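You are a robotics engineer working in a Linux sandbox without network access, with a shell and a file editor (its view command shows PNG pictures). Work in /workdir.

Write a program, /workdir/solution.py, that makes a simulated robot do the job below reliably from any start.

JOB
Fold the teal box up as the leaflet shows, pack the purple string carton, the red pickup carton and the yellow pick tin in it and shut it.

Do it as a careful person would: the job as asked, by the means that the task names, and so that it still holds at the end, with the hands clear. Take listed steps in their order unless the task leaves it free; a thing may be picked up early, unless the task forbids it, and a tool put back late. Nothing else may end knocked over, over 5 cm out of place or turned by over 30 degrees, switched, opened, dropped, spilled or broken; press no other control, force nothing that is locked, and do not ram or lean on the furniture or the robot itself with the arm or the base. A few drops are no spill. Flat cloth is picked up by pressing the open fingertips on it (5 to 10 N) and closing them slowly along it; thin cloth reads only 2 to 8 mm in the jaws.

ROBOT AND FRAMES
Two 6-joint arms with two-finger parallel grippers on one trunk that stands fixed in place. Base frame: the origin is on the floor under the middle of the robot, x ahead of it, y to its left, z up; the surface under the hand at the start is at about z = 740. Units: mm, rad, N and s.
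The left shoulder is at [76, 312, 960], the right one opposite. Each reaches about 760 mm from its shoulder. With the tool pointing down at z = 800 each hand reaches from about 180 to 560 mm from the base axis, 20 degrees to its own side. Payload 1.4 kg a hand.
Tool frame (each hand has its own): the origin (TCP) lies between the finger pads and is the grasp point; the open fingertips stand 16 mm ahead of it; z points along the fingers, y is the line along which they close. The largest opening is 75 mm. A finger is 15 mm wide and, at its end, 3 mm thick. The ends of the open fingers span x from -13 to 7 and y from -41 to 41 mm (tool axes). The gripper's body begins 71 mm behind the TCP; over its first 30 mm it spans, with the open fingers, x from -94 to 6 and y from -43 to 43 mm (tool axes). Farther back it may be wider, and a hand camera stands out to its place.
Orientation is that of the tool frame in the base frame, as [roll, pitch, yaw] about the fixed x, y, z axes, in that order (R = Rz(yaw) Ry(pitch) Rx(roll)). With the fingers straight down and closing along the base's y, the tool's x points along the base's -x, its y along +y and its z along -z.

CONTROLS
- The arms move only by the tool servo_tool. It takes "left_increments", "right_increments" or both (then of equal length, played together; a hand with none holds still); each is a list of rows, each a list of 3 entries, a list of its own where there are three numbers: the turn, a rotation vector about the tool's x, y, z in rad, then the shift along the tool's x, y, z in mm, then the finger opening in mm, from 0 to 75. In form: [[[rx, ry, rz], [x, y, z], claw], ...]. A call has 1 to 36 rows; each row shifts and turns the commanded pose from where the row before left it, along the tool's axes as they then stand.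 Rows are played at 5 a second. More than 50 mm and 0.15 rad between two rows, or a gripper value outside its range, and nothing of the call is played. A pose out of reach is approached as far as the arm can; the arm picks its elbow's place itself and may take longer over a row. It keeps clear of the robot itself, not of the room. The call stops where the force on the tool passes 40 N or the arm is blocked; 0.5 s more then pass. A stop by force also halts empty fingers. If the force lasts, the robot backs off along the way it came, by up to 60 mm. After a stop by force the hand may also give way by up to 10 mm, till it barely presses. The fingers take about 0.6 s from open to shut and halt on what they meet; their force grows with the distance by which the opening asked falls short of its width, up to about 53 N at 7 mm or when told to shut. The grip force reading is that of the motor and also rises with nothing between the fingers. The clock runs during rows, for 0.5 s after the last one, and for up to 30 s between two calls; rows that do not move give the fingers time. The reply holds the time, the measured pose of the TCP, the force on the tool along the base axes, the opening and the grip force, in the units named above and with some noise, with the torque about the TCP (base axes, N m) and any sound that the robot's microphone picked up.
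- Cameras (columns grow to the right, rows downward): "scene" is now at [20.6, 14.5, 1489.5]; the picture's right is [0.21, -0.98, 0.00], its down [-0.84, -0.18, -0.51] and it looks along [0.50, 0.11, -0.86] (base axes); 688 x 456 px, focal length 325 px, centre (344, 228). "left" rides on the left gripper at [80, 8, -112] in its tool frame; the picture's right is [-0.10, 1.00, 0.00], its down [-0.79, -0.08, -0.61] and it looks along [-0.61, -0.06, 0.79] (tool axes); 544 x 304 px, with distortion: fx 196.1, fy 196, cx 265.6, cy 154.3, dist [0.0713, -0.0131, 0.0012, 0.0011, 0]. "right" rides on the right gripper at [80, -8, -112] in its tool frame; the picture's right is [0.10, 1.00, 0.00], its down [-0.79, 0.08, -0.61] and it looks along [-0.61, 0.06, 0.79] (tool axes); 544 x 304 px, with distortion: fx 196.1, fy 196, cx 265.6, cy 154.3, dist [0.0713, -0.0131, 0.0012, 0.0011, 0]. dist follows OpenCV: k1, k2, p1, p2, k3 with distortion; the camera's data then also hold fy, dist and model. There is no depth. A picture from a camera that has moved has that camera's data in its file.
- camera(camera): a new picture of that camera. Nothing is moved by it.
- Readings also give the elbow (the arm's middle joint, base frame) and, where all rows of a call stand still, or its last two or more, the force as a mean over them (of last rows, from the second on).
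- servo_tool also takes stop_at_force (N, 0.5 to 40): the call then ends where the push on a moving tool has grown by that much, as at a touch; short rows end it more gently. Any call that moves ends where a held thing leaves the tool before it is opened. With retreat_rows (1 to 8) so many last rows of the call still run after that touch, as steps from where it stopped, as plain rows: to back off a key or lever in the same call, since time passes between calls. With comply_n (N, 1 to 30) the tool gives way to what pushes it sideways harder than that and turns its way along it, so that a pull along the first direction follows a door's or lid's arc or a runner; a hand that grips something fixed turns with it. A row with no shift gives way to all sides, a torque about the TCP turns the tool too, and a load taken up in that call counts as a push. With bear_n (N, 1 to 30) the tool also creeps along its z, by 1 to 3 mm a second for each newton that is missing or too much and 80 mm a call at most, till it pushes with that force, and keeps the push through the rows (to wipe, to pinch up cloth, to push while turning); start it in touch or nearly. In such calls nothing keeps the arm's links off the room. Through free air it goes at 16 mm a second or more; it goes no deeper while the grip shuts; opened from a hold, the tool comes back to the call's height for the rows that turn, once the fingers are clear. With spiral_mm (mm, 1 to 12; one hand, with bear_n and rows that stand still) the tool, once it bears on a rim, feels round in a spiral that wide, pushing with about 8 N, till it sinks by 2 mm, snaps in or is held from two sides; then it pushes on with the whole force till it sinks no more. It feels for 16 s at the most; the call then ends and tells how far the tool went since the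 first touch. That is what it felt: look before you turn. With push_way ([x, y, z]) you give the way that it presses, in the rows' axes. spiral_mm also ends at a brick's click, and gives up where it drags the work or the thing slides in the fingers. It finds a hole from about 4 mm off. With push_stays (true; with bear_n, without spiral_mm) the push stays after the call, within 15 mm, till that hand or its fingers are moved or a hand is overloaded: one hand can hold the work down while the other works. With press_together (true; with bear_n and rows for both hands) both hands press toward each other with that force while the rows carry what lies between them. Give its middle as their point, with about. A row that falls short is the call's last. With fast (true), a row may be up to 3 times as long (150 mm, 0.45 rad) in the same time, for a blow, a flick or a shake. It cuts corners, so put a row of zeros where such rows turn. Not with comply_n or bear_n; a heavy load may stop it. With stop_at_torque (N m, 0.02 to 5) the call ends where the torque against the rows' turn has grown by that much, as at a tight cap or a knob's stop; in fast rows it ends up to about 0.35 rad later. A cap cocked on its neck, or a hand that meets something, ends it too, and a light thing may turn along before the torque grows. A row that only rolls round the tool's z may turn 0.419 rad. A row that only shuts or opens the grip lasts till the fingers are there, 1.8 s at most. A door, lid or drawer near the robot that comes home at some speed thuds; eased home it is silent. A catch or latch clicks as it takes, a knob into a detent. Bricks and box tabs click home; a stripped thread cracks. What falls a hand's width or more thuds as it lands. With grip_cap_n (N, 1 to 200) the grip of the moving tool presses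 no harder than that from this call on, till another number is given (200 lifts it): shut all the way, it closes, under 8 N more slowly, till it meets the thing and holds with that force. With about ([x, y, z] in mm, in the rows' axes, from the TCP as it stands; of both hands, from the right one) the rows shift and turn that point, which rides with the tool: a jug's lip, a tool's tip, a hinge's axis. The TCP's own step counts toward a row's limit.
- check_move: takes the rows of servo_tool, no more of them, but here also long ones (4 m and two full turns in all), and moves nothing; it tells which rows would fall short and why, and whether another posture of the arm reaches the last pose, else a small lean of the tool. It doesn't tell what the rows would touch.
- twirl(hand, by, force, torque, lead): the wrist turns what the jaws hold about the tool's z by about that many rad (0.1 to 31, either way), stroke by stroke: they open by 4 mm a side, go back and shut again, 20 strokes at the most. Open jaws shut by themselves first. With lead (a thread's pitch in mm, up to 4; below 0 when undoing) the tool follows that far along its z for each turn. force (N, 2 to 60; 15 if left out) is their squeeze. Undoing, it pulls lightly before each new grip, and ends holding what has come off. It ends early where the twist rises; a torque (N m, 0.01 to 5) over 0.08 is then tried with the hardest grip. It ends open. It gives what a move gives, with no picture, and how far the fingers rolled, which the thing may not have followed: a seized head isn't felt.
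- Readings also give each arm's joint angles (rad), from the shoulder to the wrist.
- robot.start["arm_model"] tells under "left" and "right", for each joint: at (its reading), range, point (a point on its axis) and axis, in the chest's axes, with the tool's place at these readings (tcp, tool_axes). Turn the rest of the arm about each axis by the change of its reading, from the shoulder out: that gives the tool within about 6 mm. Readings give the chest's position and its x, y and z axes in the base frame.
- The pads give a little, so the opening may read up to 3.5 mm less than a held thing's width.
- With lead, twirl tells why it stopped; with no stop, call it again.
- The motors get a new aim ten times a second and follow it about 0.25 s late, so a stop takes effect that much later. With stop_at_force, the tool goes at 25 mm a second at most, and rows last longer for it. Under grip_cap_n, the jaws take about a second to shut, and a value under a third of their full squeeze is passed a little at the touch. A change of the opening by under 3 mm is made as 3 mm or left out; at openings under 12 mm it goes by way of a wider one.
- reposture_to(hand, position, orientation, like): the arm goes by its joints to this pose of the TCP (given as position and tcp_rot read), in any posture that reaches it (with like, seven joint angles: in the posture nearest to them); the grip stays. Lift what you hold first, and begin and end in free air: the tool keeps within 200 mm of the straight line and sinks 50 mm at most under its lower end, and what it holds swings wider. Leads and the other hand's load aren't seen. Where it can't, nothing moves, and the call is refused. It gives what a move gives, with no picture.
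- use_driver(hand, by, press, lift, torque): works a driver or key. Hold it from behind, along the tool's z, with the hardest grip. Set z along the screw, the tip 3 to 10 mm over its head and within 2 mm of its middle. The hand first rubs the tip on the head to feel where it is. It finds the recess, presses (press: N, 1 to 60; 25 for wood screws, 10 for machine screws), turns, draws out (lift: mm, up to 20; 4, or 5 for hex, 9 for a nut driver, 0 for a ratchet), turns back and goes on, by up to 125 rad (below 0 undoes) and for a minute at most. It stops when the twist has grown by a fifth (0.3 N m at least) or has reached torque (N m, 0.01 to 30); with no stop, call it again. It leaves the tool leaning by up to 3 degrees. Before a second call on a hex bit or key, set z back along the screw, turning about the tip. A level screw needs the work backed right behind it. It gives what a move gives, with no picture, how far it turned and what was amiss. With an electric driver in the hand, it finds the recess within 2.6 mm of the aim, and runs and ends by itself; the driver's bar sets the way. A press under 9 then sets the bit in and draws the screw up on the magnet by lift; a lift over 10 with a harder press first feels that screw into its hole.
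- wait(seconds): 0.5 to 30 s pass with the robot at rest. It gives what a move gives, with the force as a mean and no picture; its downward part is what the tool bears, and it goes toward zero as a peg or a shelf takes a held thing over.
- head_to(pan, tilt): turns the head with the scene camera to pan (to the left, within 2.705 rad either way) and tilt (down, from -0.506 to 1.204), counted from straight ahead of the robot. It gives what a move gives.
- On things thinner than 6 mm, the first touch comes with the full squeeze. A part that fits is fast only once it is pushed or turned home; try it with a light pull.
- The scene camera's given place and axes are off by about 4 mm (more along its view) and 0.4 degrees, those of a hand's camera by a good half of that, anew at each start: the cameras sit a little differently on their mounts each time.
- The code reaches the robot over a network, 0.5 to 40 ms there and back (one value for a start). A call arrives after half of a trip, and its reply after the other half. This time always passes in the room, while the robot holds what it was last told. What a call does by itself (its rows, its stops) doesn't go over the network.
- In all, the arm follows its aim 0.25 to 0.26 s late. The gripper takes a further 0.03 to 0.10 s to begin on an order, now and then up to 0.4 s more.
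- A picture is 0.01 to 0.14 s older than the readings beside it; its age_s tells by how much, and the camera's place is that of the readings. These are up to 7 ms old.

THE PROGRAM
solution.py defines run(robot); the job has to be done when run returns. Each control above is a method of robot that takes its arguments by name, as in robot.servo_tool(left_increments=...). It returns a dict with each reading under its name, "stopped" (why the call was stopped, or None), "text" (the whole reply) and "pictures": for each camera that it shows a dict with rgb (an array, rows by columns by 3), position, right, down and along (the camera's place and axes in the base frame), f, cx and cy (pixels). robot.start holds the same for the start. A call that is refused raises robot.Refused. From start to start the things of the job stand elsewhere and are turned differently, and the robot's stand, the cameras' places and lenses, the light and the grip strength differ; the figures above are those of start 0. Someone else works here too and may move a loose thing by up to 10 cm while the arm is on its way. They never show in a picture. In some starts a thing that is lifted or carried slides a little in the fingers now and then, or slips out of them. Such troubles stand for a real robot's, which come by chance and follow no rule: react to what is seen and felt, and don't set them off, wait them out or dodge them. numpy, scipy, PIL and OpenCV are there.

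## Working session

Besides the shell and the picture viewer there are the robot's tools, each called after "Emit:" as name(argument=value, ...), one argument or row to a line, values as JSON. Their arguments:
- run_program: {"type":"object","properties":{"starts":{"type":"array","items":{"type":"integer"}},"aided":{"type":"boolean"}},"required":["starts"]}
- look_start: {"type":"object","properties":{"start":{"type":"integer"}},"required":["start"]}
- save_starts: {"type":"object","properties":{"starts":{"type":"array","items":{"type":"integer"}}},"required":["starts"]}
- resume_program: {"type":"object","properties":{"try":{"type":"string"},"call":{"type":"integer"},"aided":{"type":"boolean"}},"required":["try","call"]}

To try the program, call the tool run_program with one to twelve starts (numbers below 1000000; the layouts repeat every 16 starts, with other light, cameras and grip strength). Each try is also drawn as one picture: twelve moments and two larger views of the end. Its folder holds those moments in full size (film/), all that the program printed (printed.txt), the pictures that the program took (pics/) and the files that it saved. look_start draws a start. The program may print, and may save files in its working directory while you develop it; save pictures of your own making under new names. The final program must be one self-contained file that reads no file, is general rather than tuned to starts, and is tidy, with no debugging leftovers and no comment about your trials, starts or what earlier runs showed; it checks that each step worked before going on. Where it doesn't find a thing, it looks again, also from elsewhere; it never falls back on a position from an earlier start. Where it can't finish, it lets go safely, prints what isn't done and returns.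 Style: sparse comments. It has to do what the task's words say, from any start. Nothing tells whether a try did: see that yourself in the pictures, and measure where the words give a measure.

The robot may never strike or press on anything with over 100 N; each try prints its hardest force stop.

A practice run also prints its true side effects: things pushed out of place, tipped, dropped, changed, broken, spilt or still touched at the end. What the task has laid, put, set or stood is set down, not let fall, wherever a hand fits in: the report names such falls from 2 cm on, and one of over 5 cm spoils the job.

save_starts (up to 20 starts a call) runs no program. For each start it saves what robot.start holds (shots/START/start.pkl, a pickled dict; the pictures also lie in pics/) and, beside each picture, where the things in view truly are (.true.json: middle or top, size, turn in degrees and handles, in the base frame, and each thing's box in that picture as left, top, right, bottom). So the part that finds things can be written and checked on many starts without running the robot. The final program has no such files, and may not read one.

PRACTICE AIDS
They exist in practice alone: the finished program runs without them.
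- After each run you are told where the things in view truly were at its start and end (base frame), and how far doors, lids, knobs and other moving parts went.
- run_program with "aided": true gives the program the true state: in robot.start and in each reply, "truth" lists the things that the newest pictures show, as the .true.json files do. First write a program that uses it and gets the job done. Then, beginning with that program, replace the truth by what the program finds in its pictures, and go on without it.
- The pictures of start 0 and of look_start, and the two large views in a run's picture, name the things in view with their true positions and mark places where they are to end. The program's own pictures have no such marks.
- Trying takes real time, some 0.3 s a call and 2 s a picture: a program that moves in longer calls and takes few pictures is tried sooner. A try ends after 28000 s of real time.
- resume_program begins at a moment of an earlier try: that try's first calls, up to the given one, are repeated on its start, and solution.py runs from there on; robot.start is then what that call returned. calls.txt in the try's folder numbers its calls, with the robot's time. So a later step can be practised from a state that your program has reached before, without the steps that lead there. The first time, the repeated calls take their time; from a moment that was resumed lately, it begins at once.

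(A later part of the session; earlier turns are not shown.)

```bash
cd /workdir; cat dev/x_base.py
```

```text
import pickle, json, re
np.set_printoptions(suppress=True, precision=1, linewidth=220)
LOG = open('log.txt', 'w')
def log(*a):
    print(*a, file=LOG); LOG.flush()
HALF=[(0,203),(37,203),(39,206),(71,206),(73,203),(96.1,203),(99.2,151),(101.5,145),(104.5,147.8),(143,147.8),(153.1,130),(153.1,91),(155,88),(155,-88),(153.1,-91),(153.1,-130),(143,-147.6),(104.5,-147.6),(98,-150),(113,-156.2),(128,-173),(142,-198),(142,-293),(97,-310.5),(92.6,-317),(80.8,-362),(0,-362)]
def flat_samples(ds=5):
    P=np.array(HALF+[(-x,y) for x,y in HALF[-2:0:-1]],float); X=[];N=[]
    for a,b in zip(P,np.roll(P,-1,0)):
        L=np.linalg.norm(b-a)
        if L<9: continue
        for t in np.linspace(3/L,1-3/L,max(2,int(L/ds))):
            X.append(a+(b-a)*t); d=(b-a)/L; N.append([-d[1],d[0]])
    return np.array(X),np.array(N)
def fit_flat(pic,o,B,pose,iters=((30,10),(20,6),(10,3),(5,1.5),(3,.7),(3,.5))):
    X,N=flat_samples(); f=pic['rgb'].astype(np.float32); T=(np.minimum(f[...,1],f[...,2]*1.15)-f[...,0])/(f.max(-1)+20); W=(f[...,0]-f[...,2])/(f.max(-1)+20)
    lin=cv2.GaussianBlur(f[...,0]-f[...,1]*.5,(0,0),.5)
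    X3=o+np.c_[X,np.full(len(X),3)]@B.T; N3=np.c_[N,0*N[:,0]]@B.T
    c,R=pose
    for rad,sc in iters:
        Xe=X3.copy(); Xe[:,2]-=3*(((c-X3)*N3).sum(1)>0)
        u=project(pic,(c,R),Xe); D3=np.cross(N3,[0,0,1]); d=project(pic,(c,R),Xe+D3)-u; n=np.c_[-d[:,1],d[:,0]]; n/=np.linalg.norm(n,axis=1)[:,None]+1e-9
        n*=np.sign(((project(pic,(c,R),Xe+N3)-u)*n).sum(1))[:,None]
        s=np.arange(-rad-3,rad+3.1,.5); pts=u[:,None]+s[None,:,None]*n[:,None]
        g=lambda im: map_coordinates(im,[pts[...,1],pts[...,0]],order=1,cval=np.nan)
        t=g(T); w=g(W); l=g(lin)
        ok=(t[:,:-12]>.2)&(w[:,12:]>.15); gr=np.nan_to_num(l[:,7:-5]-l[:,5:-7])*ok
        k=(gr*np.exp(-(s[6:-6]/rad)**2/2)).argmax(1); k=np.clip(k,1,gr.shape[1]-2); r=np.arange(len(k))
        good=(gr[r,k]>8)&(((Xe-c)@R)[:,2]>30)
        a_,b_,c_=gr[r,k-1],gr[r,k],gr[r,k+1]; off=s[6:-6][k]+.5*np.clip(.5*(a_-c_)/(a_-2*b_+c_-1e-6),-1,1)
        m=u+off[:,None]*n
        if good.sum()<25: return None
        res=lambda x: ((project(pic,(c+x[:3],rot(x[3:]/200)@R),Xe[good])-m[good])*n[good]).sum(1)
        sol=least_squares(lambda x: np.r_[res(x),x*.02],np.zeros(6),loss='cauchy',f_scale=sc); x=sol.x
        e=res(x); c,R=c+x[:3],rot(x[3:]/200)@R
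    cov=np.linalg.inv(sol.jac.T@sol.jac)*.25
    return (c,R),np.linalg.cholesky(np.linalg.inv(cov+np.eye(6)*.09)).T,good.sum(),np.median(abs(e))

class Bot:
    def __init__(s, robot, resume=None):
        s.r = robot; s.last = robot.start; s.shots = []
        s.states = {}
        if resume:
            S = pickle.load(open('/workdir/runs/%s/states.pkl' % resume, 'rb')); k = min(S, key=lambda c: abs(c - robot.start['clock']))
            s.L, s.R = Arm.__new__(Arm), Arm.__new__(Arm)
            s.L.__dict__, s.R.__dict__, s.truth = pickle.loads(S[k]); s.fresh = set()
            return
        s.L, s.R = Arm('left', robot.start), Arm('right', robot.start)
        s.truth = {}; s.see(robot.start)
    def see(s, r):
        s.fresh = set()
        for t in r.get('truth', []): s.truth[t['name']] = t; s.fresh.add(t['name'])
    def frame(s):
        t = s.truth['teal box']; return V(t['centre'][0], t['centre'][1], 740), Rz(t['yaw'] - 180)
    def state(s):
        b = s.truth['teal box']
        return ' '.join('%s=%.1f%s' % (''.join(w[0] for w in k[9:].split()), t['now'], '' if k in s.fresh else '?') for k, t in sorted(s.truth.items()) if 'now' in t and abs(t['now']) > 0.6) + ' box %s %s tilt %s' % (b['centre'], b['yaw'], b['tilt'])
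    def shot(s, cam, tag=''):
        r = s.r.camera(camera=cam); s.see(r)
        s.shots.append(dict(cam=cam, tag=tag, pic=r['pictures'][cam], truth=r.get('truth'), arms={a.name: (a.pose, a.width) for a in (s.L, s.R)}))
        log('   [%d %s %s]' % (len(s.shots) - 1, cam, tag), s.state())
        return r['pictures'][cam]
    def save(s):
        pickle.dump(s.shots, open('shots.pkl', 'wb'))
        pickle.dump(s.states, open('states.pkl', 'wb'))
    def take(s, r):
        s.last = r
        for a in (s.L, s.R): a.update(r)
    def go(s, *moves, step=30, turn=0.12, rest=0, quiet=False, **kw):
        """moves: (arm, p, R, grip) or (arm, [(p, R, grip), ...])"""
        paths = {m[0]: (m[1] if len(m) == 2 else [m[1:]]) for m in moves}
        K = max(len(p) for p in paths.values()); rows = {a: [] for a in paths}; cur = {a: (*a.goal, a.grip) for a in paths}
        for k in range(K):
            tg = {a: p[min(k, len(p) - 1)] for a, p in paths.items()}
            n = max(max(1, np.ceil(np.linalg.norm(tg[a][0] - cur[a][0]) / step - .01), np.ceil(np.linalg.norm(unrot(cur[a][1].T @ tg[a][1])) / turn - .01)) for a in paths)
            for a in paths:
                (p0, R0, g0), (p1, R1, g1) = cur[a], tg[a]; w = unrot(R0.T @ R1)
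                for t in np.arange(1, n + 1) / n:
                    p, R = a.read_of(p0 + (p1 - p0) * t, R0 @ rot(w * t))
                    m = a.joints(p, R)[1]
                    if m < 0: log('!! unreachable', a.name, p, m, a.joints(p, R)[0]); raise Unfinished
                    rows[a].append((p, R, float(g0 + (g1 - g0) * t)))
                cur[a] = tg[a]
        for a in paths: rows[a] += rows[a][-1:] * rest
        extra = []
        for _ in range(12):
            before = {a: (*a.aim, a.grip) for a in (s.L, s.R)}; inc = {}
            for a, P in rows.items():
                Z = [before[a]] + P[:36]
                inc[a.name + '_increments'] = [[unrot(Q.T @ R).tolist(), (Q.T @ (p - q)).tolist(), g] for (q, Q, _), (p, R, g) in zip(Z, Z[1:])]
                a.aim, a.grip = Z[-1][:2], Z[-1][2]
            s.take(s.r.servo_tool(**inc, **kw)); why = s.last['stopped'] or ''
            extra += [l for l in s.last['text'].split('\n') if not l.startswith(('left_', 'right_', 'chest', 'head', 'clock', 'left joints', 'right joints', 'stops so far'))]
            if why or 'hand out of reach' in s.last['text']:
                for a in (s.L, s.R): a.aim = a.read
                if 'left the tool' not in why: break
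                k = int(re.search(r'row (\d+)', s.last['text']).group(1)) - 1; N = len(next(iter(rows.values())))
                rows = {a: rows[a][k:] if a in rows else [before[a]] * (N - k) for a in (s.L, s.R)}
                n = int(max(np.ceil(max(np.linalg.norm(P[0][0] - a.aim[0]) / 45, np.linalg.norm(unrot(a.aim[1].T @ P[0][1])) / .14)) for a, P in rows.items()))
                for a, P in rows.items():
                    w = unrot(a.aim[1].T @ P[0][1]); rows[a] = [(a.aim[0] + (P[0][0] - a.aim[0]) * t, a.aim[1] @ rot(w * t), P[0][2]) for t in np.arange(1, n) / n] + P
                continue
            rows = {a: P[36:] for a, P in rows.items()}
            if not next(iter(rows.values())): break
        o, B = s.frame()
        for a in paths:
            p, R = a.pose
            if not quiet or extra: log('%.0f' % s.last['clock'], a.name, 'tip', B.T @ (p + TIP * R[:, 2] - o), 'err', B.T @ (a.read[0] - a.aim[0]), 'rot', np.degrees(B.T @ unrot(a.read[1] @ a.aim[1].T)), 'F', B.T @ a.force, 'w', a.width, str([e[:70] + e[250:] if "left the tool" in e else e[:200] for e in extra] or ''))
        if 'hand out of reach' in s.last['text']: raise Unfinished
        s.states[s.last['clock']] = pickle.dumps((s.L.__dict__, s.R.__dict__, s.truth))
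        return s.last
    def ok(s, a, path):
        rows = []; q, Q = a.aim
        for p, R, g in path:
            p, R = a.read_of(p, R)
            if a.joints(p, R)[1] < .02: return False
            rows.append([unrot(Q.T @ R).tolist(), (Q.T @ (p - q)).tolist(), float(g)]); q, Q = p, R
        t = s.r.check_move(**{a.name + '_increments': rows})['text']
        if 'fall short' in t: log('   check:', [l for l in t.split('\n') if 'short' in l or 'ow ' in l][:3])
        return 'fall short' not in t
    def calibrate(s, n=7):
        o, B = s.frame(); rng = np.random.default_rng(3)
        for a in (s.R, s.L):
            D = []
            while len(D) < n:
                p = o + B @ V(rng.uniform(-80, 100), rng.uniform(-200, 120), rng.uniform(90, 170))
                az = np.degrees(np.arctan2(p[1] - 300 * a.side, p[0] - 60))
                R = Rz(az) @ Ry(rng.uniform(-35, 15)) @ Rx(rng.uniform(-25, 25)) @ Rz(rng.uniform(-100, 100)) @ DOWN
                p0, R0 = a.goal; w = unrot(R0.T @ R)
                if min(a.joints(p0 + (p - p0) * t, R0 @ rot(w * t))[1] for t in np.linspace(.1, 1, 10)) < .12: continue
                X = o + np.c_[flat_samples()[0], np.zeros(len(flat_samples()[0]))] @ B.T
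                u = project(s.r.start['pictures'][a.name], (p + R @ a.mount[0], R @ a.mount[1]), X)
                if ((u[:, 0] > 0) & (u[:, 0] < 544) & (u[:, 1] > 0) & (u[:, 1] < 170)).sum() < 130: continue
                s.go((a, p, R, 0), rest=3, quiet=True, step=45)
                pic = s.shot(a.name); po = a.posture_of(pic)
                F = fit_flat(pic, o, B, a.eye(po, a.par))
                if F is None: continue
                D.append((po, F))
                def res(x):
                    par = a.PRIOR + x * a.SPREAD; r = []
                    for po, ((c, C), L, _, _) in D:
                        e, E = a.eye(po, par); r.append(L @ np.r_[e - c, 200 * unrot(E @ C.T)])
                    return np.r_[np.concatenate(r), x]
                sol = least_squares(res, (a.par - a.PRIOR) / a.SPREAD); a.par = a.PRIOR + sol.x * a.SPREAD
            log(a.name, 'cal rms', np.sqrt(np.mean(sol.fun[:-24] ** 2)), [int(d[1][2]) for d in D], a.par)
            p, R = a.goal
            s.go((a, [(p + V(0, 0, 60), R, 0), (V(280, 400 * a.side, 950), DOWN, 0)]), quiet=True, step=45)
        log('PAR', json.dumps({a.name: a.par.round(3).tolist() for a in (s.L, s.R)}))

def run(robot):
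    b = Bot(robot, RESUME)
    try: main(b, robot)
    except Unfinished as e: log('UNFINISHED', e)
    finally: b.save()

def at(x, y, z, Q, w=0, f=0):
    o, B = FR; Q = B @ Q; return (o + B @ V(x, y, z) - Q @ V(0, f * w / 2, TIP), Q, w)
def setframe(b):
    global FR
    FR = b.frame()
def prep(b, robot):
    o, B = b.frame()
    b.go((b.R, V(280, -400, 950), DOWN, 0), (b.L, V(280, 400, 950), DOWN, 0), quiet=True)
    b.take(robot.head_to(pan=np.arctan2(o[1], o[0]), tilt=1.05))
    b.calibrate(8); setframe(b)
def nudge(b, a, pose, n=2, mask=V(1, 1, 1), **kw):
    """reach a true pose, correcting for the joints' friction"""
    b.go((a, *pose), rest=1, quiet=True, **kw)
    for _ in range(n):
        p, R = a.pose; g, G = a.goal; e = (pose[0] + TIP * pose[1][:, 2] - p - TIP * R[:, 2]) * mask
        if np.linalg.norm(e) < .7: break
        b.go((a, g + e, G, pose[2]), rest=1, quiet=True)
def tipof(a, f):
    o, B = FR; p, R = a.pose; return B.T @ (p + R @ V(0, f * a.width / 2, TIP) - o)
def shift(b, a, d, g=None, **kw):
    p, R = a.goal; return b.go((a, p + FR[1] @ d, R, a.grip if g is None else g), **kw)
def land(b, a, f, step=1.5, n=12):
    z = [tipof(a, f)[2]]
    for k in range(n):
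        shift(b, a, V(0, 0, -step), rest=1, quiet=True); z.append(tipof(a, f)[2])
        log('    land', tipof(a, f), 'cmd err', FR[1].T @ (a.read[0] - a.aim[0]), 'F', FR[1].T @ a.force)
        if z[-1] < 2.5 and z[-2] - z[-1] < .4: break
def tool(z, y):
    z = unit(z); y = unit(np.asarray(y, float) - z * np.dot(y, z)); return np.c_[np.cross(y, z), y, z]
def direction(az, el):
    return V(np.cos(np.radians(az)) * np.cos(np.radians(el)), np.sin(np.radians(az)) * np.cos(np.radians(el)), -np.sin(np.radians(el)))
def body_gap(a, p, Q, g=75):
    P = a.forward(a.joints(p, Q)[0])[2]
    Y = np.vstack([P[3], P[4], p + np.array([[-44, 0, -125], [80, 8 * a.side, -112], [-44, 25, -80], [-44, -25, -80], [-20, g / 2 + 8, -40], [-20, -g / 2 - 8, -40], [0, g / 2, 5], [0, -g / 2, 5]]) @ Q.T])
    Y[:, 1] = abs(Y[:, 1]); d = np.maximum(V(-100, -1, 758) - Y, Y - V(166, 437, 867))
    d1 = np.linalg.norm(np.maximum(d, 0), axis=1) + np.minimum(d.max(1), 0)
    d2 = np.hypot(np.hypot(Y[:, 0] - 60, Y[:, 1] - 300), np.maximum(0, Y[:, 2] - 978)) - 60
    return (np.minimum(d1, d2) - V(23, 37, 16, 26, 26, 26, -5, -5, 0, 0)).min()
def margin(a, p, Q, g=75):
    return min(a.joints(p, Q)[1], body_gap(a, p, Q, g) / 100)
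NAMES = {'far': 'left side', 'near': 'right side', 'far front ear': 'left front ear', 'near front ear': 'right front ear', 'far back ear': 'left back ear', 'near back ear': 'right back ear', 'front': 'front wall', 'top': 'wall top', 'inner': 'inner wall', 'back': 'back wall', 'lid': 'lid', 'flap': 'lid flap', 'far wing': 'left lid wing', 'near wing': 'right lid wing'}
MID = {'base': (0, 0), 'far': (128.2, 0), 'near': (-128.2, 0), 'far front ear': (128.8, 118), 'near front ear': (-128.8, 118), 'far back ear': (128.8, -118), 'near back ear': (-128.8, -118), 'front': (0, 118), 'top': (0, 148), 'inner': (0, 177.5), 'back': (0, -118.2), 'lid': (0, -231), 'flap': (0, -339.5), 'far wing': (119.3, -234), 'near wing': (-119.3, -234)}
def true_box(truth, fresh=None):
    ang = {k: truth.get('teal box ' + n, {}).get('now', 0.) for k, n in NAMES.items()}
    m = Box(V(0, 0, 0), np.eye(3), ang); A = []; P = []
    for k in MID:
        n = 'teal box' if k == 'base' else 'teal box ' + NAMES[k]; c = k; ok = n in truth and (fresh is None or n in fresh)
        while c != 'base':
            ok &= fresh is None or 'teal box ' + NAMES[c] in fresh; c = CREASES[c][0]
        if ok and 'wing' not in k: A.append(m.point(k, *MID[k])); P.append(truth[n]['centre'])
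    A, P = np.array(A).reshape(-1, 3), np.array(P).reshape(-1, 3); t = truth['teal box']
    if len(A) >= 4 and t['tilt'] > 0:
        B = Rotation.align_vectors(P - P.mean(0), A - A.mean(0))[0].as_matrix(); return Box(P.mean(0) - B @ A.mean(0), B, ang)
    return Box(V(*t['centre'][:2], TABLE), Rz(t['yaw'] - 180), ang)
def tip(p, Q, w=0, f=0):
    return p - Q @ V(0, f * w / 2, TIP), Q, w
def grip(box, panel, r, h=0, lean=0, w=0, camera=None, f=0, off=0):
    """tool pose with the tips r from the crease, h along it, in the panel's plane, pointing at the crease"""
    _, pt, way = CREASES[panel]; o, B = box.frame(panel); u = V(*way, 0); al = np.abs(V(way[1], way[0], 0))
    Q = tool(B @ (-u * np.cos(np.radians(lean)) + al * np.sin(np.radians(lean))), B[:, 2])
    if Q[:, 0] @ camera < 0: Q = Q @ Rz(180)
    f = f * np.sign(Q[:, 1] @ B[:, 2])
    return tip(o + B @ (V(*pt, CARD / 2 + off) + u * r + al * h), Q, w, f)
def worst(a, path):
    return min(margin(a, *p) for p in dense(path))
def carried(a, box):
    p, Q = a.goal; rel = box.B.T @ (p - box.o), box.B.T @ Q
    return lambda m, lift=0: (m.o + m.B @ rel[0] + V(0, 0, lift), m.B @ rel[1], 0)
def where(a, box, panel):
    o, B = box.frame(panel); p, Q = a.pose; return B.T @ (p + TIP * Q[:, 2] - o), np.degrees(np.arcsin(B[:, 2] @ Q[:, 2]))
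def now(b, cam='scene', tag=''):
    b.shot(cam, tag); return true_box(b.truth, b.fresh)
def dense(path, n=3):
    return [path[0]] + [(a[0] + (c[0] - a[0]) * t, a[1] @ rot(unrot(a[1].T @ c[1]) * t), c[2]) for a, c in zip(path, path[1:]) for t in np.arange(1, n + 1) / n]
def pinch(box, panel, angle, r, h, lean, cam, length=53.5, inside=22):
    """approach and closing paths that take a panel and leave it at this angle"""
    m = np.radians(angle - box.angles[panel]); bent = box.but({panel: angle})
    under = max(length * np.sin(m), 0) + 12; wide = min(OPEN, under + inside)
    def pose(back, t):
        p, Q, w = grip(bent, panel, r, h, lean, wide * t, cam, off=(wide / 2 - under) * t); return p - back * Q[:, 2], Q, w
    return [pose(60, 1), pose(0, 1)], [pose(0, t) for t in (.8, .6, .4, .2, 0)]
def ear_path(box, side, end, lean, top=162, rho=36, d=18):
    out = 50 * np.cos(np.radians(box.angles[side]))
    o, B = box.but({side: 90}).frame(side); sx = 1 if side == 'far' else -1
    U, W, N = B @ V(sx, 0, 0), B @ V(0, end, 0), B[:, 2]; hinge = o + B @ V(sx * 153.1, end * 88.2, CARD / 2)
    z = -U * np.cos(np.radians(lean)) + W * np.sin(np.radians(lean)); Q = tool(z, N)
    if Q[:, 0] @ W > 0: Q = Q @ Rz(180)
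    f = np.sign(Q[:, 1] @ N)
    def pose(e, up=0, more=0, out=0):
        c, s = np.cos(np.radians(e)), np.sin(np.radians(e))
        v, n = rho * c + 1.6 * s + 7 + d * np.tan(np.radians(lean)), rho * s - 1.6 * c - 6.5 * np.clip((100 - e) / 20, 0, 1)
        w = max(n + 1.6 + np.clip((110 - e) / 3, 0, 14), 14) + more
        return tip(hinge + W * v + N * (n + more * .7 - out) + U * (up - d), Q, w, f)
    return [pose(0, 50, 0, out + 12), pose(0, 0, 0, out + 12)], [pose(e) for e in np.linspace(0, top, 14)], [pose(top, 0, 20), pose(top, 45, 45)]
def ear_turn(box, side, end, upright=85, top=160, rho=35, depth=16, start=12, lean=0, flip=1):
    name = side + (' front ear' if end > 0 else ' back ear'); sx = 1 if side == 'far' else -1
    def pose(e, w=0, up=0, a=upright):
        o, B = box.but({side: a, name: e}).frame(name); Q = tool(B @ V(-sx, end * np.tan(np.radians(lean)), 0), B[:, 2])
        if Q[:, 0] @ B[:, 1] * end * sx * flip < 0: Q = Q @ Rz(180)
        return tip(o + B @ V(sx * (153.1 - depth + up), end * (88.2 + rho), CARD / 2), Q, w)
    e = max(box.angles[name], start); d = pose(box.angles[name])[0] - pose(e)[0]
    return [(p + d, Q, w) for p, Q, w in (pose(e, 55, 40), pose(e, 55))] + [pose(e)], [pose(a) for a in np.linspace(e, top, 12)], [pose(top - 25), pose(top - 50), pose(90, 0), pose(90, 40), pose(90, 40, 35)]
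def spot(pose, w, f):
    return pose[0] + pose[1] @ V(0, f * w / 2, TIP)
def follow(b, a, chunks, f=0, gain=.8, most=35, off=None, **kw):
    """chunks of (pose, lead); after each the finger's lag is added to the lead"""
    off = V(0, 0, 0) if off is None else off
    for C in chunks:
        old, off = off, off + 0
        b.go((a, [(p + d + off, Q, w) for (p, Q, w), d in C]), rest=1, quiet=True, **kw)
        (p, Q, w), d = C[-1]; e = spot((p, Q), w, f) - spot(a.pose, a.width, f); off = off + gain * e
        off *= min(1, most / (np.linalg.norm(off) + 1e-9))
        log('   follow %.0f' % b.last['clock'], 'at', FR[1].T @ (spot(a.pose, a.width, f) - FR[0]), 'e', FR[1].T @ e, 'off', FR[1].T @ off, 'F', FR[1].T @ a.force, 'w', a.width)
    return off
STIFF = V(80, 80, 80, 22, 12, 12)
def pushing(a, pose, force, f=0):
    """the aim at which the arm, pushing with this force, comes to rest at the pose"""
    p, Q, w = pose; q = a.joints(p, Q)[0]; p0, Q0, P, A = a.forward(q)
    p1, Q1 = a.forward(q + np.cross(A, spot((p, Q), w, f) - P) @ force / 1000 / STIFF)[:2]
    return p + p1 - p0, Q1 @ Q0.T @ Q, w
def elev(a):
    z = FR[1].T @ a.pose[1][:, 2]; return np.degrees(np.arctan2(-z[2], -z[1]))
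def wing_grip(box, wing, rho=32, depth=16, lean=20, flip=1, w=0, back=0):
    sx = 1 if wing == 'far wing' else -1; o, B = box.frame(wing)
    Q = tool(B @ V(-sx * np.sin(np.radians(lean)), np.cos(np.radians(lean)), 0), B[:, 2])
    if Q[:, 0] @ B[:, 0] * sx * flip > 0: Q = Q @ Rz(180)
    return tip(o + B @ V(sx * (96.8 + rho), -310.5 + .39 * rho + depth, CARD / 2) - back * Q[:, 2], Q, w)
def pitched(bx, a):
    h = bx.point('base', 0, -91.5); Q = rot(bx.B[:, 0] * np.radians(a)); return bx.but({'back': a}, h + Q @ (bx.o - h), Q @ bx.B)
def wall_grip(m, X, z=22, lean=21, w=0, up=0):
    return tip(m.point('base', X, 88.2, z) + V(0, 0, up), m.B @ Ry(-lean) @ DOWN, w)
def placed(m, x, y, th):
    return m.but(o=V(x, y, TABLE), B=Rz(th))
def heading(m):
    return np.degrees(np.arctan2(m.B[1, 0], m.B[0, 0]))
def slide(m, x, y, th, n=6):
    return [placed(m, *(V(*m.o[:2], heading(m)) * (1 - t) + V(x, y, th) * t)) for t in np.arange(1, n + 1) / n]
PARK = {'left': (V(280, 400, 950), DOWN, 0), 'right': (V(280, -400, 950), DOWN, 0)}
def up(a, d, w=None):
    p, Q = a.goal; return p + V(0, 0, d), Q, a.grip if w is None else w
def tilted(bx, a):
    h = bx.point('base', 0, 93, 0); Q = rot(bx.B[:, 0] * np.radians(-a)); return bx.but(o=h + Q @ (bx.o - h), B=Q @ bx.B)
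def wrist(a, P): return a.forward(a.joints(P[0], P[1])[0])[2][4]
def pusher(bx, p, az, el):
    Q = tool(bx.B @ direction(az, el), V(0, 0, 1))
    if Q[:, 0] @ bx.B[:, 0] > 0: Q = Q @ Rz(180)
    return tip(p, Q)
def raise_path(bx, az=48, X=-30):
    p, Q, w = pusher(bx, bx.point('base', X, -222, 42), az, 25); start = [(p - 90 * Q[:, 2], Q, w), (p, Q, w)]
    arc = [pusher(bx, bx.but({'back': a, 'lid': l}).point('lid', X, -r, -3), az, el) for a, l, r, el in ((30, 0, 225, 25), (45, 0, 220, 25), (60, 0, 210, 25), (75, 0, 205, 25), (90, 2, 205, 25), (90, 8, 240, 30), (90, 20, 270, 35), (90, 37, 280, 45))]
    return start, arc
def swing(a, *poses):
    out = []; P0 = (*a.goal, a.grip)
    for P1 in poses:
        q0, q1 = a.joints(*P0[:2])[0], a.joints(*P1[:2])[0]; n = int(np.ceil(max(abs(q1 - q0).max() / .1, .01)))
        out += [(*a.forward(q0 + (q1 - q0) * t)[:2], P0[2] + (P1[2] - P0[2]) * t) for t in np.arange(1, n + 1) / n]; P0 = P1
    return out
def wing_turn(box, wing, lean, lid, top=156, rho=33, depth=16):
    a0, l0 = box.angles['back'], box.angles['lid']; e0 = max(box.angles[wing], 8)
    def pose(e, l, w=0, back=0): return wing_grip(box.but({wing: e, 'lid': l}), wing, rho, depth, lean, w=w, back=back)
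    rest = max(l0, .55 * lid)
    return [pose(e0, l0, 60, 45), pose(e0, l0, 60), pose(e0, l0)], [pose(e, l0 + (lid - l0) * min(1, (e - e0) / 100)) for e in np.linspace(e0, top, 14)[1:]], [pose(top - 25, lid), pose(top - 50, (lid + rest) / 2), pose(90, rest), pose(90, rest, 40), pose(90, rest, 40, 45)]
RSIDE = (V(250, -600, 1000), Ry(-30) @ Rz(-50) @ DOWN, 0)
def apart(b, path):
    return min(np.linalg.norm(wrist(b.R, P) - wrist(b.L, b.L.goal)) for P in path)
def do_wing(b, robot, wing, lids, **kw):
    R = b.R; box = now(b)
    def score(lean, lid): P = sum(wing_turn(box, wing, lean, lid, **kw), []); return min(worst(R, P), (apart(b, P) - 190) / 100)
    opts = [(round(score(lean, lid) + lean * .005, 2), lean, lid) for lean in (15, 8, 0) for lid in lids]
    m, lean, lid = max(opts); log(wing, str(opts).replace('np.float64', '')); A, T, Z = wing_turn(box, wing, lean, lid, **kw)
    b.go((R, route(b, R, A[0], box) + A[1:2]), rest=1); b.shot('right', 'at')
    b.go((R, A[2:]), rest=3); log(where(R, true_box(b.truth), wing))
    b.go((R, T), rest=2); b.shot('right', 'top'); b.shot('scene', 'top'); robot.wait(seconds=8)
    b.go((R, Z), rest=1); b.shot('right', 'rest')
def flap_turn(box, lean, h, top, total, r=27):
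    a0, l0, f0 = (box.angles[k] for k in ('back', 'lid', 'flap')); low = (total - top) / (a0 + l0)
    def pose(f, t, w=0, back=0):
        k = 1 + (low - 1) * t; p, Q, w = grip(box.but({'back': a0 + (l0 + a0) * (k - 1) / 2, 'lid': l0 + (l0 + a0) * (k - 1) / 2, 'flap': f}), 'flap', r, h, lean, w, -box.B[:, 0]); return p - back * Q[:, 2], Q, w
    return [pose(f0 + 5, 0, 65, 50), pose(f0 + 5, 0, 65), pose(f0 + 5, 0)], [pose(f0 + 5 + (top - f0 - 5) * t, t) for t in np.linspace(0, 1, 12)[1:]], [pose(top * .8, .8), pose(top * .6, .4), pose(top * .58, .15), pose(top * .58, .15, 50), pose(top * .58, .15, 50, 45)]
def do_flap(b, robot, top=120):
    R = b.R; box = now(b)
    def score(*o): P = sum(flap_turn(box, *o), []); return min(worst(R, P), (apart(b, P) - 190) / 100)
    opts = [(round(score(lean, h, top, total), 2), lean, h, top, total) for lean in (0, 15, 30) for h in (10, 40) for total in (top + 15, top + 30)]
    log('flap', str(opts).replace('np.float64', '')); A, T, Z = flap_turn(box, *max(opts)[1:])
    b.go((R, route(b, R, A[0], box) + A[1:2]), rest=1); b.shot('right', 'at')
    b.go((R, A[2:]), rest=3); log(where(R, true_box(b.truth), 'flap'))
    b.go((R, T), rest=2); b.shot('right', 'top'); b.shot('scene', 'top'); robot.wait(seconds=6)
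    b.go((R, Z), rest=1); b.shot('right', 'rest')
SHAPES = {'base': [(100, 90), (100, -90), (-100, -90), (-100, 90)], 'far': [(103, 88), (155, 88), (155, -88), (103, -88)],
    'far front ear': [(104.5, 90), (104.5, 147.7), (143, 147.7), (153.1, 130), (153.1, 90)], 'front': [(-101, 93), (-101, 144), (101, 144), (101, 93)],
    'inner': [(-99, 152), (-96, 203), (96, 203), (99, 152)], 'back': [(-101, -93), (101, -93), (101, -144), (-101, -144)],
    'lid': [(-96, -146), (96, -146), (96, -316), (-96, -316)], 'flap': [(-92.6, -318), (92.6, -318), (80.8, -362), (-80.8, -362)],
    'far wing': [(98, -150), (113, -156.2), (128, -173), (142, -198), (142, -293), (97.5, -310.5)]}
SHAPES['far back ear'] = [(x, -y) for x, y in SHAPES['far front ear']]
SHAPES.update({k.replace('far', 'near'): [(-x, y) for x, y in v] for k, v in SHAPES.items() if 'far' in k})
def cloud(box):
    out = []
    for k, S in SHAPES.items():
        S = np.array(S, float); c = S.mean(0); o, B = box.frame(k)
        E = np.vstack([np.linspace(a, e, int(np.linalg.norm(e - a) / 20) + 1, endpoint=False) for a, e in zip(S, np.roll(S, -1, 0))])
        E = np.vstack([E] + [c + (E[::2] - c) * t for t in ((.7, .35) if k in ('base', 'lid') else ())]); out.append(o + np.c_[E, np.full(len(E), 1.6)] @ B.T)
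    return np.vstack(out)
def balls(a, q, g):
    p, Q, P, _ = a.forward(q); h = g / 2
    T = np.array([[-44, 0, -125, 30], [80, 8 * a.side, -112, 28], [30, 0, -112, 20]] + [[x, s * y, z, r] for s in (1, -1) for x, y, z, r in ((-70, 22, -85, 26), (-18, 22, -85, 26), (-12, h + 10, -40, 18), (-50, h + 12, -50, 16), (-3, h + 4, -12, 11), (0, h, 9, 7))], float)
    return np.vstack([p + T[:, :3] @ Q.T, np.linspace(P[2], P[3], 5), P[4]]), np.r_[T[:, 3], [40] * 6]
def route(b, a, pose, box, room=22):
    other = b.L if a is b.R else b.R; X = cloud(box); O, r = balls(other, other.joints(*other.goal)[0], other.grip); g = max(a.grip, pose[2])
    def gap(q):
        C, s = balls(a, q, g); d = np.linalg.norm(C[:, None] - X, axis=2).min(1) - s
        return min(d.min(), (C[:, 2] - s).min() - TABLE - 25, (np.linalg.norm(C[:, None] - O, axis=2) - r - s[:, None]).min() - 35, room + body_gap(a, *a.forward(q)[:2], g) - 12)
    q0, q1 = a.joints(*a.goal)[0], a.joints(*pose[:2])[0]; g0, g1 = gap(q0), gap(q1); rng = np.random.default_rng(0)
    vias = np.clip((q0 + q1) / 2 + rng.normal(size=(400, 6)) * rng.uniform(.1, .8, (400, 1)), a.LIMITS[:, 0] + .15, a.LIMITS[:, 1] - .15)
    cost = np.linalg.norm(vias - q0, axis=1) + np.linalg.norm(vias - q1, axis=1)
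    for k, via in enumerate([(q0 + q1) / 2] + list(vias[cost.argsort()])):
        path = np.vstack([np.linspace(u, v, int(abs(v - u).max() / .08) + 2)[1:] for u, v in ((q0, via), (via, q1))])
        if all(gap(q) > min(room, g0 + 40 * abs(q - q0).max() - 3, g1 + 40 * abs(q - q1).max() - 3) for q in path[rng.permutation(len(path))]):
            log('   route', a.name, k, len(path), 'ends %.0f %.0f' % (g0, g1)); return [(*a.forward(q)[:2], pose[2]) for q in path]
    log('no route', g0, g1); raise Unfinished
SIZES = {'purple string carton': (98, 54, 20), 'red pickup carton': (92, 46, 26), 'yellow pick tin': (60, 46, 18)}
SLOTS = {'purple string carton': (0, -51), 'red pickup carton': (41, 26), 'yellow pick tin': (-44, 24)}
def pack_plan(a, box, name, c, yaw):
    plans = []; th = heading(box); azimuth = lambda p: np.degrees(np.arctan2(p[1] - 300 * a.side, p[0] - 60))
    for k in (range(4) if name[0] == 'y' else (0, 2)):
        w = SIZES[name][1 - k % 2]; p0, p1 = V(*c[:2], TABLE + 7), box.point('base', *SLOTS[name], CARD + 7)
        y0 = azimuth(p0) + (yaw + 90 * k - azimuth(p0) + 180) % 360 - 180; inward = -direction(azimuth(p0), 0)
        for lean in ((25, 30, 35, 40, 45) if name[0] == 'y' else (25, 30)):
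            for roll in (0, -10, 10, -20, 20):
                def pose(p, y, r, w): return tip(p, Rz(y) @ Rx(r) @ Ry(-lean) @ DOWN, w)
                wide = min(OPEN, w + 22); top0, top1 = p0 + 25 * inward + V(0, 0, 72), p1 + V(0, 0, 68)
                A = [pose(p0 + 20 * inward + V(0, 0, 60), y0, roll, wide), pose(p0 + V(0, 0, 28), y0, roll, wide), pose(p0, y0, roll, wide)]
                C = [pose(p0 + V(0, 0, 28), y0, roll, 0)] + [pose(top0 + (top1 - top0) * t, y0 + (th - y0) * t, roll * (1 - t), 0) for t in np.linspace(0, 1, 6)]
                D = [pose(p1 + V(0, 0, 25), th, 0, 0), pose(p1, th, 0, 0)]; Z = [pose(p1, th, 0, w + 10), pose(top1, th, 0, w + 10)]
                m = min(margin(a, *P) for P in A + C + D)
                plans.append((min(m, .3) - .004 * abs(lean - 28) - .008 * abs(roll) - .05 * (k % 2), m, k, lean, roll, A, C, D, Z))
    return max(plans, key=lambda p: p[0])[1:]
def pack(b, robot, name):
    L = b.L; box = now(b); t = b.truth[name]; m, k, lean, roll, A, C, D, Z = pack_plan(L, box, name, t['centre'], t['yaw']); log(name, m, k, lean, roll)
    b.go((L, route(b, L, A[0], box)), rest=1); b.shot('left', 'over')
    b.go((L, A[1:]), rest=2); b.go((L, *A[-1][:2], 0), rest=4, grip_cap_n=20); log(b.last['left_finger_force'])
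    b.go((L, C), rest=1); b.shot('left', 'carry')
    b.go((L, D), rest=2, step=15); b.shot('left', 'down'); log(b.truth[name])
    b.go((L, Z[:1]), rest=3, grip_cap_n=200); b.go((L, Z[1:]), rest=1); b.shot('left', 'packed'); t = b.truth[name]; log(box.B.T @ (V(*t['centre']) - box.o), t['yaw'] - heading(box), t['tilt'])

def poke(m, panel, X, Y, az, el, back=0, z=0):
    """closed fingertips on the outer face of a panel; they close in an upright plane"""
    Q = tool(m.B @ direction(az, el), V(0, 0, 1))
    if Q[:, 0] @ m.B[:, 0] > 0: Q = Q @ Rz(180)
    return tip(m.point(panel, X, Y, z) - back * Q[:, 2], Q)
def lid_path(m, az, X=-20, last=62):
    a0, l0 = m.angles['back'], m.angles['lid']
    under = [poke(m, 'lid', X, Y, az, 20, z=-16) for Y in (-345, -280)]
    steps = [(a0 + (90 - a0) * t, l0, 283, 20 + 5 * t) for t in np.linspace(0, 1, 7)] + [(90, l0 + (last - l0) * t, 283 - 20 * t, 25 + 25 * t) for t in np.linspace(0, 1, 5)[1:]]
    return under, [poke(m.but({'back': a, 'lid': l}), 'lid', X, -r, az, el, z=-2) for a, l, r, el in steps]
```

```bash
cd /workdir; sed -n 135,200p dev/a_kin.py; cat mk.sh lg.sh dev/vt.py dev/off.py dev/items.py
```

```text
    @property
    def pose(self):
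        return self.true_of(*self.read)

    @property
    def goal(self):
        return self.true_of(*self.aim)


def camera_pose(picture):
    u, _, vt = np.linalg.svd(np.array([picture['right'], picture['down'], picture['along']], float).T)
    return V(*picture['position']), u @ vt


def project(picture, pose, X):
    Y = (X - pose[0]) @ pose[1]
    z = np.maximum(Y[..., 2], 1e-3)
    x, y = Y[..., 0] / z, Y[..., 1] / z
    if 'dist' in picture:
        k1, k2, p1, p2, k3 = picture['dist']
        r2 = np.minimum(x * x + y * y, 3.5)
        g = 1 + r2 * (k1 + r2 * (k2 + r2 * k3))
        x, y = x * g + 2 * p1 * x * y + p2 * (r2 + 2 * x * x), y * g + p1 * (r2 + 2 * y * y) + 2 * p2 * x * y
    return np.stack([picture['f'] * x + picture['cx'], picture.get('fy', picture['f']) * y + picture['cy']], -1) - 0.5


# ---------------------------------------------------------------- the box

CARD = 3.2
# panel: parent, a point of its crease on the flat blank, the way it runs from there
CREASES = {
    'far': ('base', (101.5, 0), (1, 0)), 'near': ('base', (-101.5, 0), (-1, 0)),
    'far front ear': ('far', (101.5, 88.2), (0, 1)), 'near front ear': ('near', (-101.5, 88.2), (0, 1)),
    'far back ear': ('far', (101.5, -88.2), (0, -1)), 'near back ear': ('near', (-101.5, -88.2), (0, -1)),
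    'front': ('base', (0, 91.5), (0, 1)), 'top': ('front', (0, 144.6), (0, 1)), 'inner': ('top', (0, 151.4), (0, 1)),
    'back': ('base', (0, -91.5), (0, -1)), 'lid': ('back', (0, -144.9), (0, -1)), 'flap': ('lid', (0, -317), (0, -1)),
    'far wing': ('lid', (96.8, -230), (1, 0)), 'near wing': ('lid', (-96.8, -230), (-1, 0))}


class Box:
    """The blank: the pose of its base and the angles of its creases, in degrees."""

    def __init__(self, o, B, angles=None):
        self.o, self.B = o, B
        self.angles = dict(angles or dict.fromkeys(CREASES, 0.0))

    def but(self, angles=(), o=None, B=None):
        return Box(self.o if o is None else o, self.B if B is None else B, {**self.angles, **dict(angles)})

    def frame(self, panel):
        """Where the flat blank's coordinates of this panel are now."""
        if panel == 'base':
            return self.o, self.B
        parent, point, way = CREASES[panel]
        o, B = self.frame(parent)
        point, Q = V(*point, CARD / 2), rot(V(way[1], -way[0], 0) * np.radians(self.angles[panel]))
        return o + B @ (point - Q @ point), B @ Q

    def point(self, panel, x, y, z=CARD / 2):
        o, B = self.frame(panel)
        return o + B @ V(x, y, z)
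cd /workdir; cat dev/a_kin.py dev/x_base.py dev/$1.py > solution.py; python3 -c "import solution"
cut -c1-${2:-230} /workdir/runs/$1*/log.txt 
import sys,os,pickle,time,glob; os.chdir('/tmp')
OLD={}; exec(open('/workdir/dev/a_kin.py').read()+open('/workdir/dev/x_base.py').read(),OLD)
exec(open('/workdir/src/a.py').read()+open('/workdir/src/b.py').read())
np.set_printoptions(suppress=True,precision=1,linewidth=220)
REN={'far':'far side','near':'near side','front':'front wall','top':'wall top','inner':'inner wall','back':'back wall'}
def conv(b): return Box(b.o,b.B,{k:{REN.get(n,n):v for n,v in b.angles.items()}[k] for k in CREASES})
st=pickle.load(open('/workdir/shots/1/start.pkl','rb')); ARM={n:Arm(n,st) for n in ('left','right')}
def oballs(a,pose,w):
    q=a.joints(*pose)[0]; C,r=OLD['balls'](a,q,w); P=a.forward(q)[2]
    return np.vstack([np.c_[C,r+3],np.c_[np.linspace(P[1],P[2],6),[52]*6],np.c_[np.linspace(P[2],P[3],8),np.linspace(62,42,8)],np.c_[np.linspace(P[3],P[4]+(P[4]-P[3])*.6,4),[42]*4]])
def load(run):
    S=pickle.load(open(f'/workdir/runs/{run}_start1/shots.pkl','rb')); T=pickle.load(open(f'/workdir/runs/{run}_start1/states.pkl','rb'))
    l,r,truth=pickle.loads(T[min(T)]); ARM['left'].par=l['par']; ARM['right'].par=r['par']; out=[]
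    for s in S:
        truth={**truth,**{t['name']:t for t in s['truth']}}; box=conv(OLD['true_box'](truth,{t['name'] for t in s['truth']}))
        balls=np.vstack([oballs(ARM[n],*s['arms'][n]) for n in ARM]); pic=s['pic']
        if s['cam']=='scene': pose=SC[0] if SC else camera_pose(pic)
        else: a=ARM[s['cam']]; pose=a.eye(a.posture_of(pic),a.par)
        out.append((View(pic,pose,balls),box,s))
    return out
SC=[]
def draw(v,box,z=3):
    im=cv2.resize(v.picture['rgb'][...,::-1],None,fx=z,fy=z,interpolation=cv2.INTER_CUBIC); k,X,u,n,w=v.edges(box)
    for p,s in zip(u,w): cv2.circle(im,tuple(((p+.5)*z).astype(int)),1,(0,0,255) if s==1 else (255,0,255),-1)
    if len(u) and v.picture['rgb'].shape[0]>400:
        c=((u.max(0)+u.min(0))/2*z).astype(int); x0=int(np.clip(c[0]-110*z,0,im.shape[1]-220*z)); y0=int(np.clip(c[1]-75*z,0,im.shape[0]-150*z)); im=im[y0:y0+150*z,x0:x0+220*z]
    else: im=cv2.resize(im,(220*z,150*z),interpolation=cv2.INTER_AREA)
    return im
def sheet(ims,cols=3,name='/workdir/pics/t.png'):
    ims=ims+[ims[0]*0]*(-len(ims)%cols); cv2.imwrite(name,np.vstack([np.hstack(ims[i:i+cols]) for i in range(0,len(ims),cols)]))
def diff(a,b): return np.r_[a.o-b.o,np.degrees(unrot(a.B@b.B.T))],V(*[a.angles[k]-b.angles[k] for k in CREASES])
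v,box,s=load('019')[3]
m=fit([v],box,np.r_[[6]*3,[.5]*3,[0]*14])[0]; Q=box.B@m.B.T; SC.append((box.o+Q@(v.pose[0]-m.o),Q@v.pose[1]))
import sys,os,pickle,re; os.chdir('/tmp')
exec(open('/workdir/dev/a_kin.py').read()+open('/workdir/dev/x_base.py').read())
st=pickle.load(open('/workdir/shots/1/start.pkl','rb')); R=Arm('right',st); L=Arm('left',st)
import json,glob
ITEMS={}
for s in range(16):
    T={}
    for f in glob.glob(f'/workdir/shots/{s}/**/*.true.json',recursive=True):
        d=json.load(open(f)); d=d if isinstance(d,list) else d.get('things',d)
        for t in d: T[t['name']]=t
    ITEMS[s]=T
```

```bash
cd /workdir; sed -n '/^RESUME/,$p' runs/019_start1/solution.py; for e in e10 e8 e15 e16; do echo "#### $e"; cat dev/$e.py; done
```

```text
RESUME = '014_start1'
def main(b, robot):
    setframe(b); L, R = b.L, b.R; o, B = FR; xe = 294
    H = Rz(20) @ DOWN
    Q = tool(direction(-90, 50), V(0, 0, -1)); f = 1
    log(Q, margin(L, *at(10, 178, 3, Q, 75, f)), margin(L, *at(10, 178, 3, Q @ Rz(180), 75, f * -1)))
    b.go((R, [at(-146, -30, 100, H, 0), at(-146, -30, 15, H, 0)]), (L, [at(10, 225, 150, Q, 75, f)]), rest=2, quiet=True)
    b.go((R, [at(-146, -30, -9, H, 0)]), rest=2, step=2); b.shot('left', 'tipped')
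    b.go((L, [at(10, 235, 60, Q, 75, f), at(10, 212, 25, Q, 75, f), at(10, 178, 2, Q, 75, f)]), rest=2, step=8, quiet=True)
    b.go((R, [at(-146, -30, 15, H, 0)]), rest=0, step=3, quiet=True)
    b.go((R, [at(-146, -100, 150, H, 0)]), rest=0, quiet=True); b.shot('left', 'down')
    b.go((L, [at(10, 178 - 25 * t, 2, Q, 75 * (1 - t), f) for t in np.linspace(.1, 1, 10)]), rest=4); b.shot('left', 'pinched'); b.shot('scene')
    box = true_box(b.truth); log(box.o, box.angles['inner'], 'tip in inner', box.frame('inner')[1].T @ (L.pose[0] + TIP * L.pose[1][:, 2] - box.frame('inner')[0]))
    # turn the blank square to the table's edge, pull it out and roll it over the edge
    p0, Q0 = L.goal; rel = box.B.T @ (p0 - box.o), box.B.T @ Q0
    def held(xc, psi, lift=0):
        o = V(xe, box.o[1], TABLE) + Ry(-psi) @ V(xc - xe, 0, 0); B = Ry(-psi)
        return o + B @ rel[0] + V(0, 0, lift), B @ rel[1], 0
    b.go((R, V(330, -420, 980), Rz(60) @ DOWN, 75), (L, [held(box.o[0], 0, 10), held(370, 0, 10)]), step=10, rest=1); b.shot('scene', 'pulled')
    b.go((L, [held(370, psi, 3) for psi in (10, 20, 30, 40)]), step=10, rest=2); b.shot('scene', 'rolled'); b.shot('left')
    box = true_box(b.truth); log(box.o, np.degrees(unrot(box.B)))
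#### e10
RESUME = '021_start1'
def main(b, robot):
    setframe(b); L, R = b.L, b.R; cam = V(0, -1, 0)
    def pose(panel, a, w=0, dz=0, r=20, h=-20, lean=15):
        p, Q, w = grip(m.but({panel: a}), panel, r, h, lean, w, cam); return p + V(0, 0, dz), Q, w
    m = now(b, 'right')
    b.go((R, [pose('far', 85, 0)]), rest=3, quiet=True)
    b.go((R, [pose('far', a, 0, -6) for a in np.linspace(80, 137, 8)]), rest=5, quiet=True)
    b.go((R, [pose('far', a) for a in np.linspace(137, 85, 6)] + [pose('far', 85, 60), pose('far', 85, 60, r=100)]), rest=1, quiet=True)
    box = now(b, 'right', 'far done'); hold = carried(L, box)
    def rolled(psi, xc, **ang):
        return box.but(ang, V(xc + 142, box.o[1], TABLE) + Ry(psi) @ V(-142, 0, 0), Ry(psi))
    park = V(330, box.o[1] - 120, 960), Rz(90) @ DOWN, 75
    b.go((R, [park]), (L, [hold(rolled(0, 420), 8), hold(rolled(15, 425), 5)]), rest=2, step=12); box = now(b, 'scene', 'rolled'); hold = carried(L, box)
    psi0 = -np.degrees(np.arcsin(box.B[2, 0])); log(box.o, np.degrees(unrot(box.B))); lean = 25; h = -20
    for phi in range(40, 80, 3):
        over, shut = pinch(box, 'near', phi - psi0, 17, h, lean, cam)
        if worst(R, dense([(*R.goal, 75)] + over + shut)) > .08: break
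    else: raise Unfinished('no grip')
    log('phi', phi)
    b.go((R, over[:1]), rest=2); b.shot('right', 'before')
    b.go((R, over), rest=1); b.shot('right', 'over')
    b.go((R, shut), rest=4)
    m = now(b, 'scene', 'pinched'); log(where(R, m, 'near')); r = -where(R, m, 'near')[0][0] - 101.5
    if not 1.5 < R.width < 7: raise Unfinished('missed')
    S = [rolled(psi0 * (1 - t), 425 - 20 * t, near=phi + (90 - phi) * t - psi0 * (1 - t)) for t in np.linspace(.1, 1, 10)]
    P = [grip(m, 'near', r, h, lean, camera=cam) for m in S]; log('margin', worst(R, P))
    b.go((L, [hold(m) for m in S]), (R, P), rest=2); m = now(b, 'scene', 'down'); log(where(R, m, 'near')); m = S[-1]
    b.go((R, [pose('near', a, 0, -6, r, h, lean) for a in np.linspace(90, 137, 8)]), rest=5); b.shot('right', 'over')
    b.go((R, [pose('near', a, 0, 0, r, h, lean) for a in np.linspace(137, 85, 6)] + [pose('near', 85, 60, 0, r, h, lean), pose('near', 85, 60, 0, 100, h, lean)]), rest=1, quiet=True)
    b.shot('right', 'near done'); b.shot('scene'); b.shot('left')
#### e8
RESUME = '019_start1'
def main(b, robot):
    setframe(b); L, R = b.L, b.R; xe = 294
    box = now(b); hold = carried(L, box)
    def rolled(psi, xc, phi=None):
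        return box.but({'far': 0 if phi is None else phi - psi}, V(xe, box.o[1], TABLE) + Ry(-psi) @ V(xc - xe, 0, 0), Ry(-psi))
    b.go((L, [hold(rolled(38, 350), 2)]), rest=2, step=10); box = now(b); hold = carried(L, box); psi0 = np.degrees(np.arcsin(box.B[2, 0])); log(box.o, np.degrees(unrot(box.B)))
    cam = V(0, -1, 0); lean = 30; h = -25
    edge = box.point('far', 155, h)
    def near(phi, gap, d, w):
        Q = grip(box.but({'far': phi - psi0}), 'far', 0, h, lean, camera=cam)[1]; f = -np.sign(Q[:, 1] @ box.B[:, 2])
        return tip(edge + Q[:, 1] * f * gap + Q[:, 2] * d, Q, w, f)
    for phi in range(66, 95, 2):
        over = [near(phi + 25, -60, -40, 75), near(phi + 22, 10, -15, 75), near(phi + 8, 10, 10, 75), near(phi, 8, 42, 75)]
        shut = [near(phi, 2, 42, w) for w in (65, 55, 45, 35, 25, 15, 5, 0)]
        if worst(R, dense([(*R.goal, 75)] + over + shut)) > .06: break
    else: raise Unfinished('no grip')
    log('phi', phi)
    b.go((R, over), rest=1); b.shot('right', 'over')
    b.go((R, shut), rest=4)
    m = now(b, 'scene', 'pinched'); log(where(R, m, 'far')); r = where(R, m, 'far')[0][0] - 101.5
    if not 3 < R.width < 7: raise Unfinished('missed')
    S = [rolled(psi0 * (1 - t), 350 + 30 * t, phi + (90 - phi) * t) for t in np.linspace(.1, 1, 10)]
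    P = [grip(m, 'far', r, h, lean, camera=cam) for m in S]; log('margin', worst(R, P))
    b.go((L, [hold(m) for m in S]), (R, P), rest=2); m = now(b, 'scene', 'down'); log(where(R, m, 'far'))
    def pose(a, w=0, dz=0):
        p, Q, w = grip(m.but({'far': a}), 'far', r, h, lean, w, cam); return p + V(0, 0, dz), Q, w
    for top in (90, 100, 110, 120):
        b.go((R, [pose(a, 0, -4) for a in np.linspace(top - 20, top, 5)]), rest=3); log(where(R, now(b, 'right', 'at %d' % top), 'far'))
        b.go((R, [pose(top - 8), pose(top - 16), pose(top - 16, 40)]), rest=3, quiet=True); m = now(b, 'right', 'released')
        if top < 120: b.go((R, [pose(top - 16, 0)]), rest=4, quiet=True)
    robot.wait(seconds=20); b.shot('right', 'later')
#### e15
RESUME = '025_start1'
def main(b, robot):
    setframe(b); L, R = b.L, b.R; cam = V(0, -1, 0)
    def slide(x, y, dz=-8):
        box = now(b); hold = carried(L, box); m = box.but(o=V(x, y, TABLE), B=np.eye(3))
        b.go((L, [hold(box, 8), hold(m, 8), hold(m, dz)]), rest=1, step=12, quiet=True)
    b.go((R, V(330, -330, 930), DOWN, 0), quiet=True)
    for side, xc, lean, waits in (('far', 385, 15, (0, 10, 30)), ('near', 360, 35, (30, 30))):
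        slide(xc, -165, 0)
        m = now(b); setframe(b)
        def pose(a, w=0, dz=0, r=14):
            p, Q, w = grip(m.but({side: a}), side, r, -20, lean, w, cam); return p + V(0, 0, dz), Q, w
        a0 = max(m.angles[side], 80)
        b.go((R, [pose(a0, 50, r=110)]), quiet=True)
        for wait in waits:
            b.go((R, [pose(a0, 50)]), quiet=True); b.go((R, [pose(a0, 0)]), rest=3, quiet=True)
            P = [pose(a, 0, -6) for a in np.linspace(a0, 154, 14)]; P = [p for p in P if margin(R, *p) > .03]; log(len(P))
            b.go((R, P), rest=2); now(b, 'right', 'top')
            if wait: robot.wait(seconds=wait)
            b.go((R, [pose(a) for a in np.linspace(145, 90, 6)] + [pose(90, 50)]), rest=2, quiet=True); m = now(b, 'right', 'released %d' % wait); a0 = 85
        b.go((R, [pose(90, 50, r=120)]), quiet=True)
    b.go((R, V(330, -330, 930), DOWN, 0), quiet=True); b.shot('scene')
#### e16
RESUME = '042_start1'
def main(b, robot):
    setframe(b); L, R = b.L, b.R; cam = V(0, -1, 0)
    for side, end in (('far', 1), ('far', -1), ('near', -1)):
        box = now(b); name = side + (' front ear' if end > 0 else ' back ear'); box.angles[name] = -16
        best = None
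        for lean in (0, 10, 20, -10):
          for rho in (40, 34):
            for flip in (1, -1):
                P = ear_turn(box, side, end, upright=87, top=150, rho=rho, lean=lean, flip=flip); via = [(V(350, box.o[1] - 30, 880), DOWN, 50)]
                mg = worst(R, dense([(*R.goal, 75)] + via + P[0] + P[1] + P[2])); ok = mg > .02 and b.ok(R, via + P[0] + P[1] + P[2]); log(name, lean, rho, flip, round(mg, 2), ok)
                if ok and best is None: best = P
        if best is None: raise Unfinished('no way')
        P = best
        b.go((R, via + P[0][:2]), rest=1, step=45, turn=.145, quiet=True)
        b.go((R, P[0][2:]), rest=3)
        b.go((R, P[1]), rest=12, turn=.145); b.shot('right', 'over')
        b.go((R, P[2]), rest=0, turn=.145, quiet=True); b.shot('right', 'left')
    b.go((R, V(330, -330, 930), DOWN, 0), quiet=True); b.shot('scene')
```

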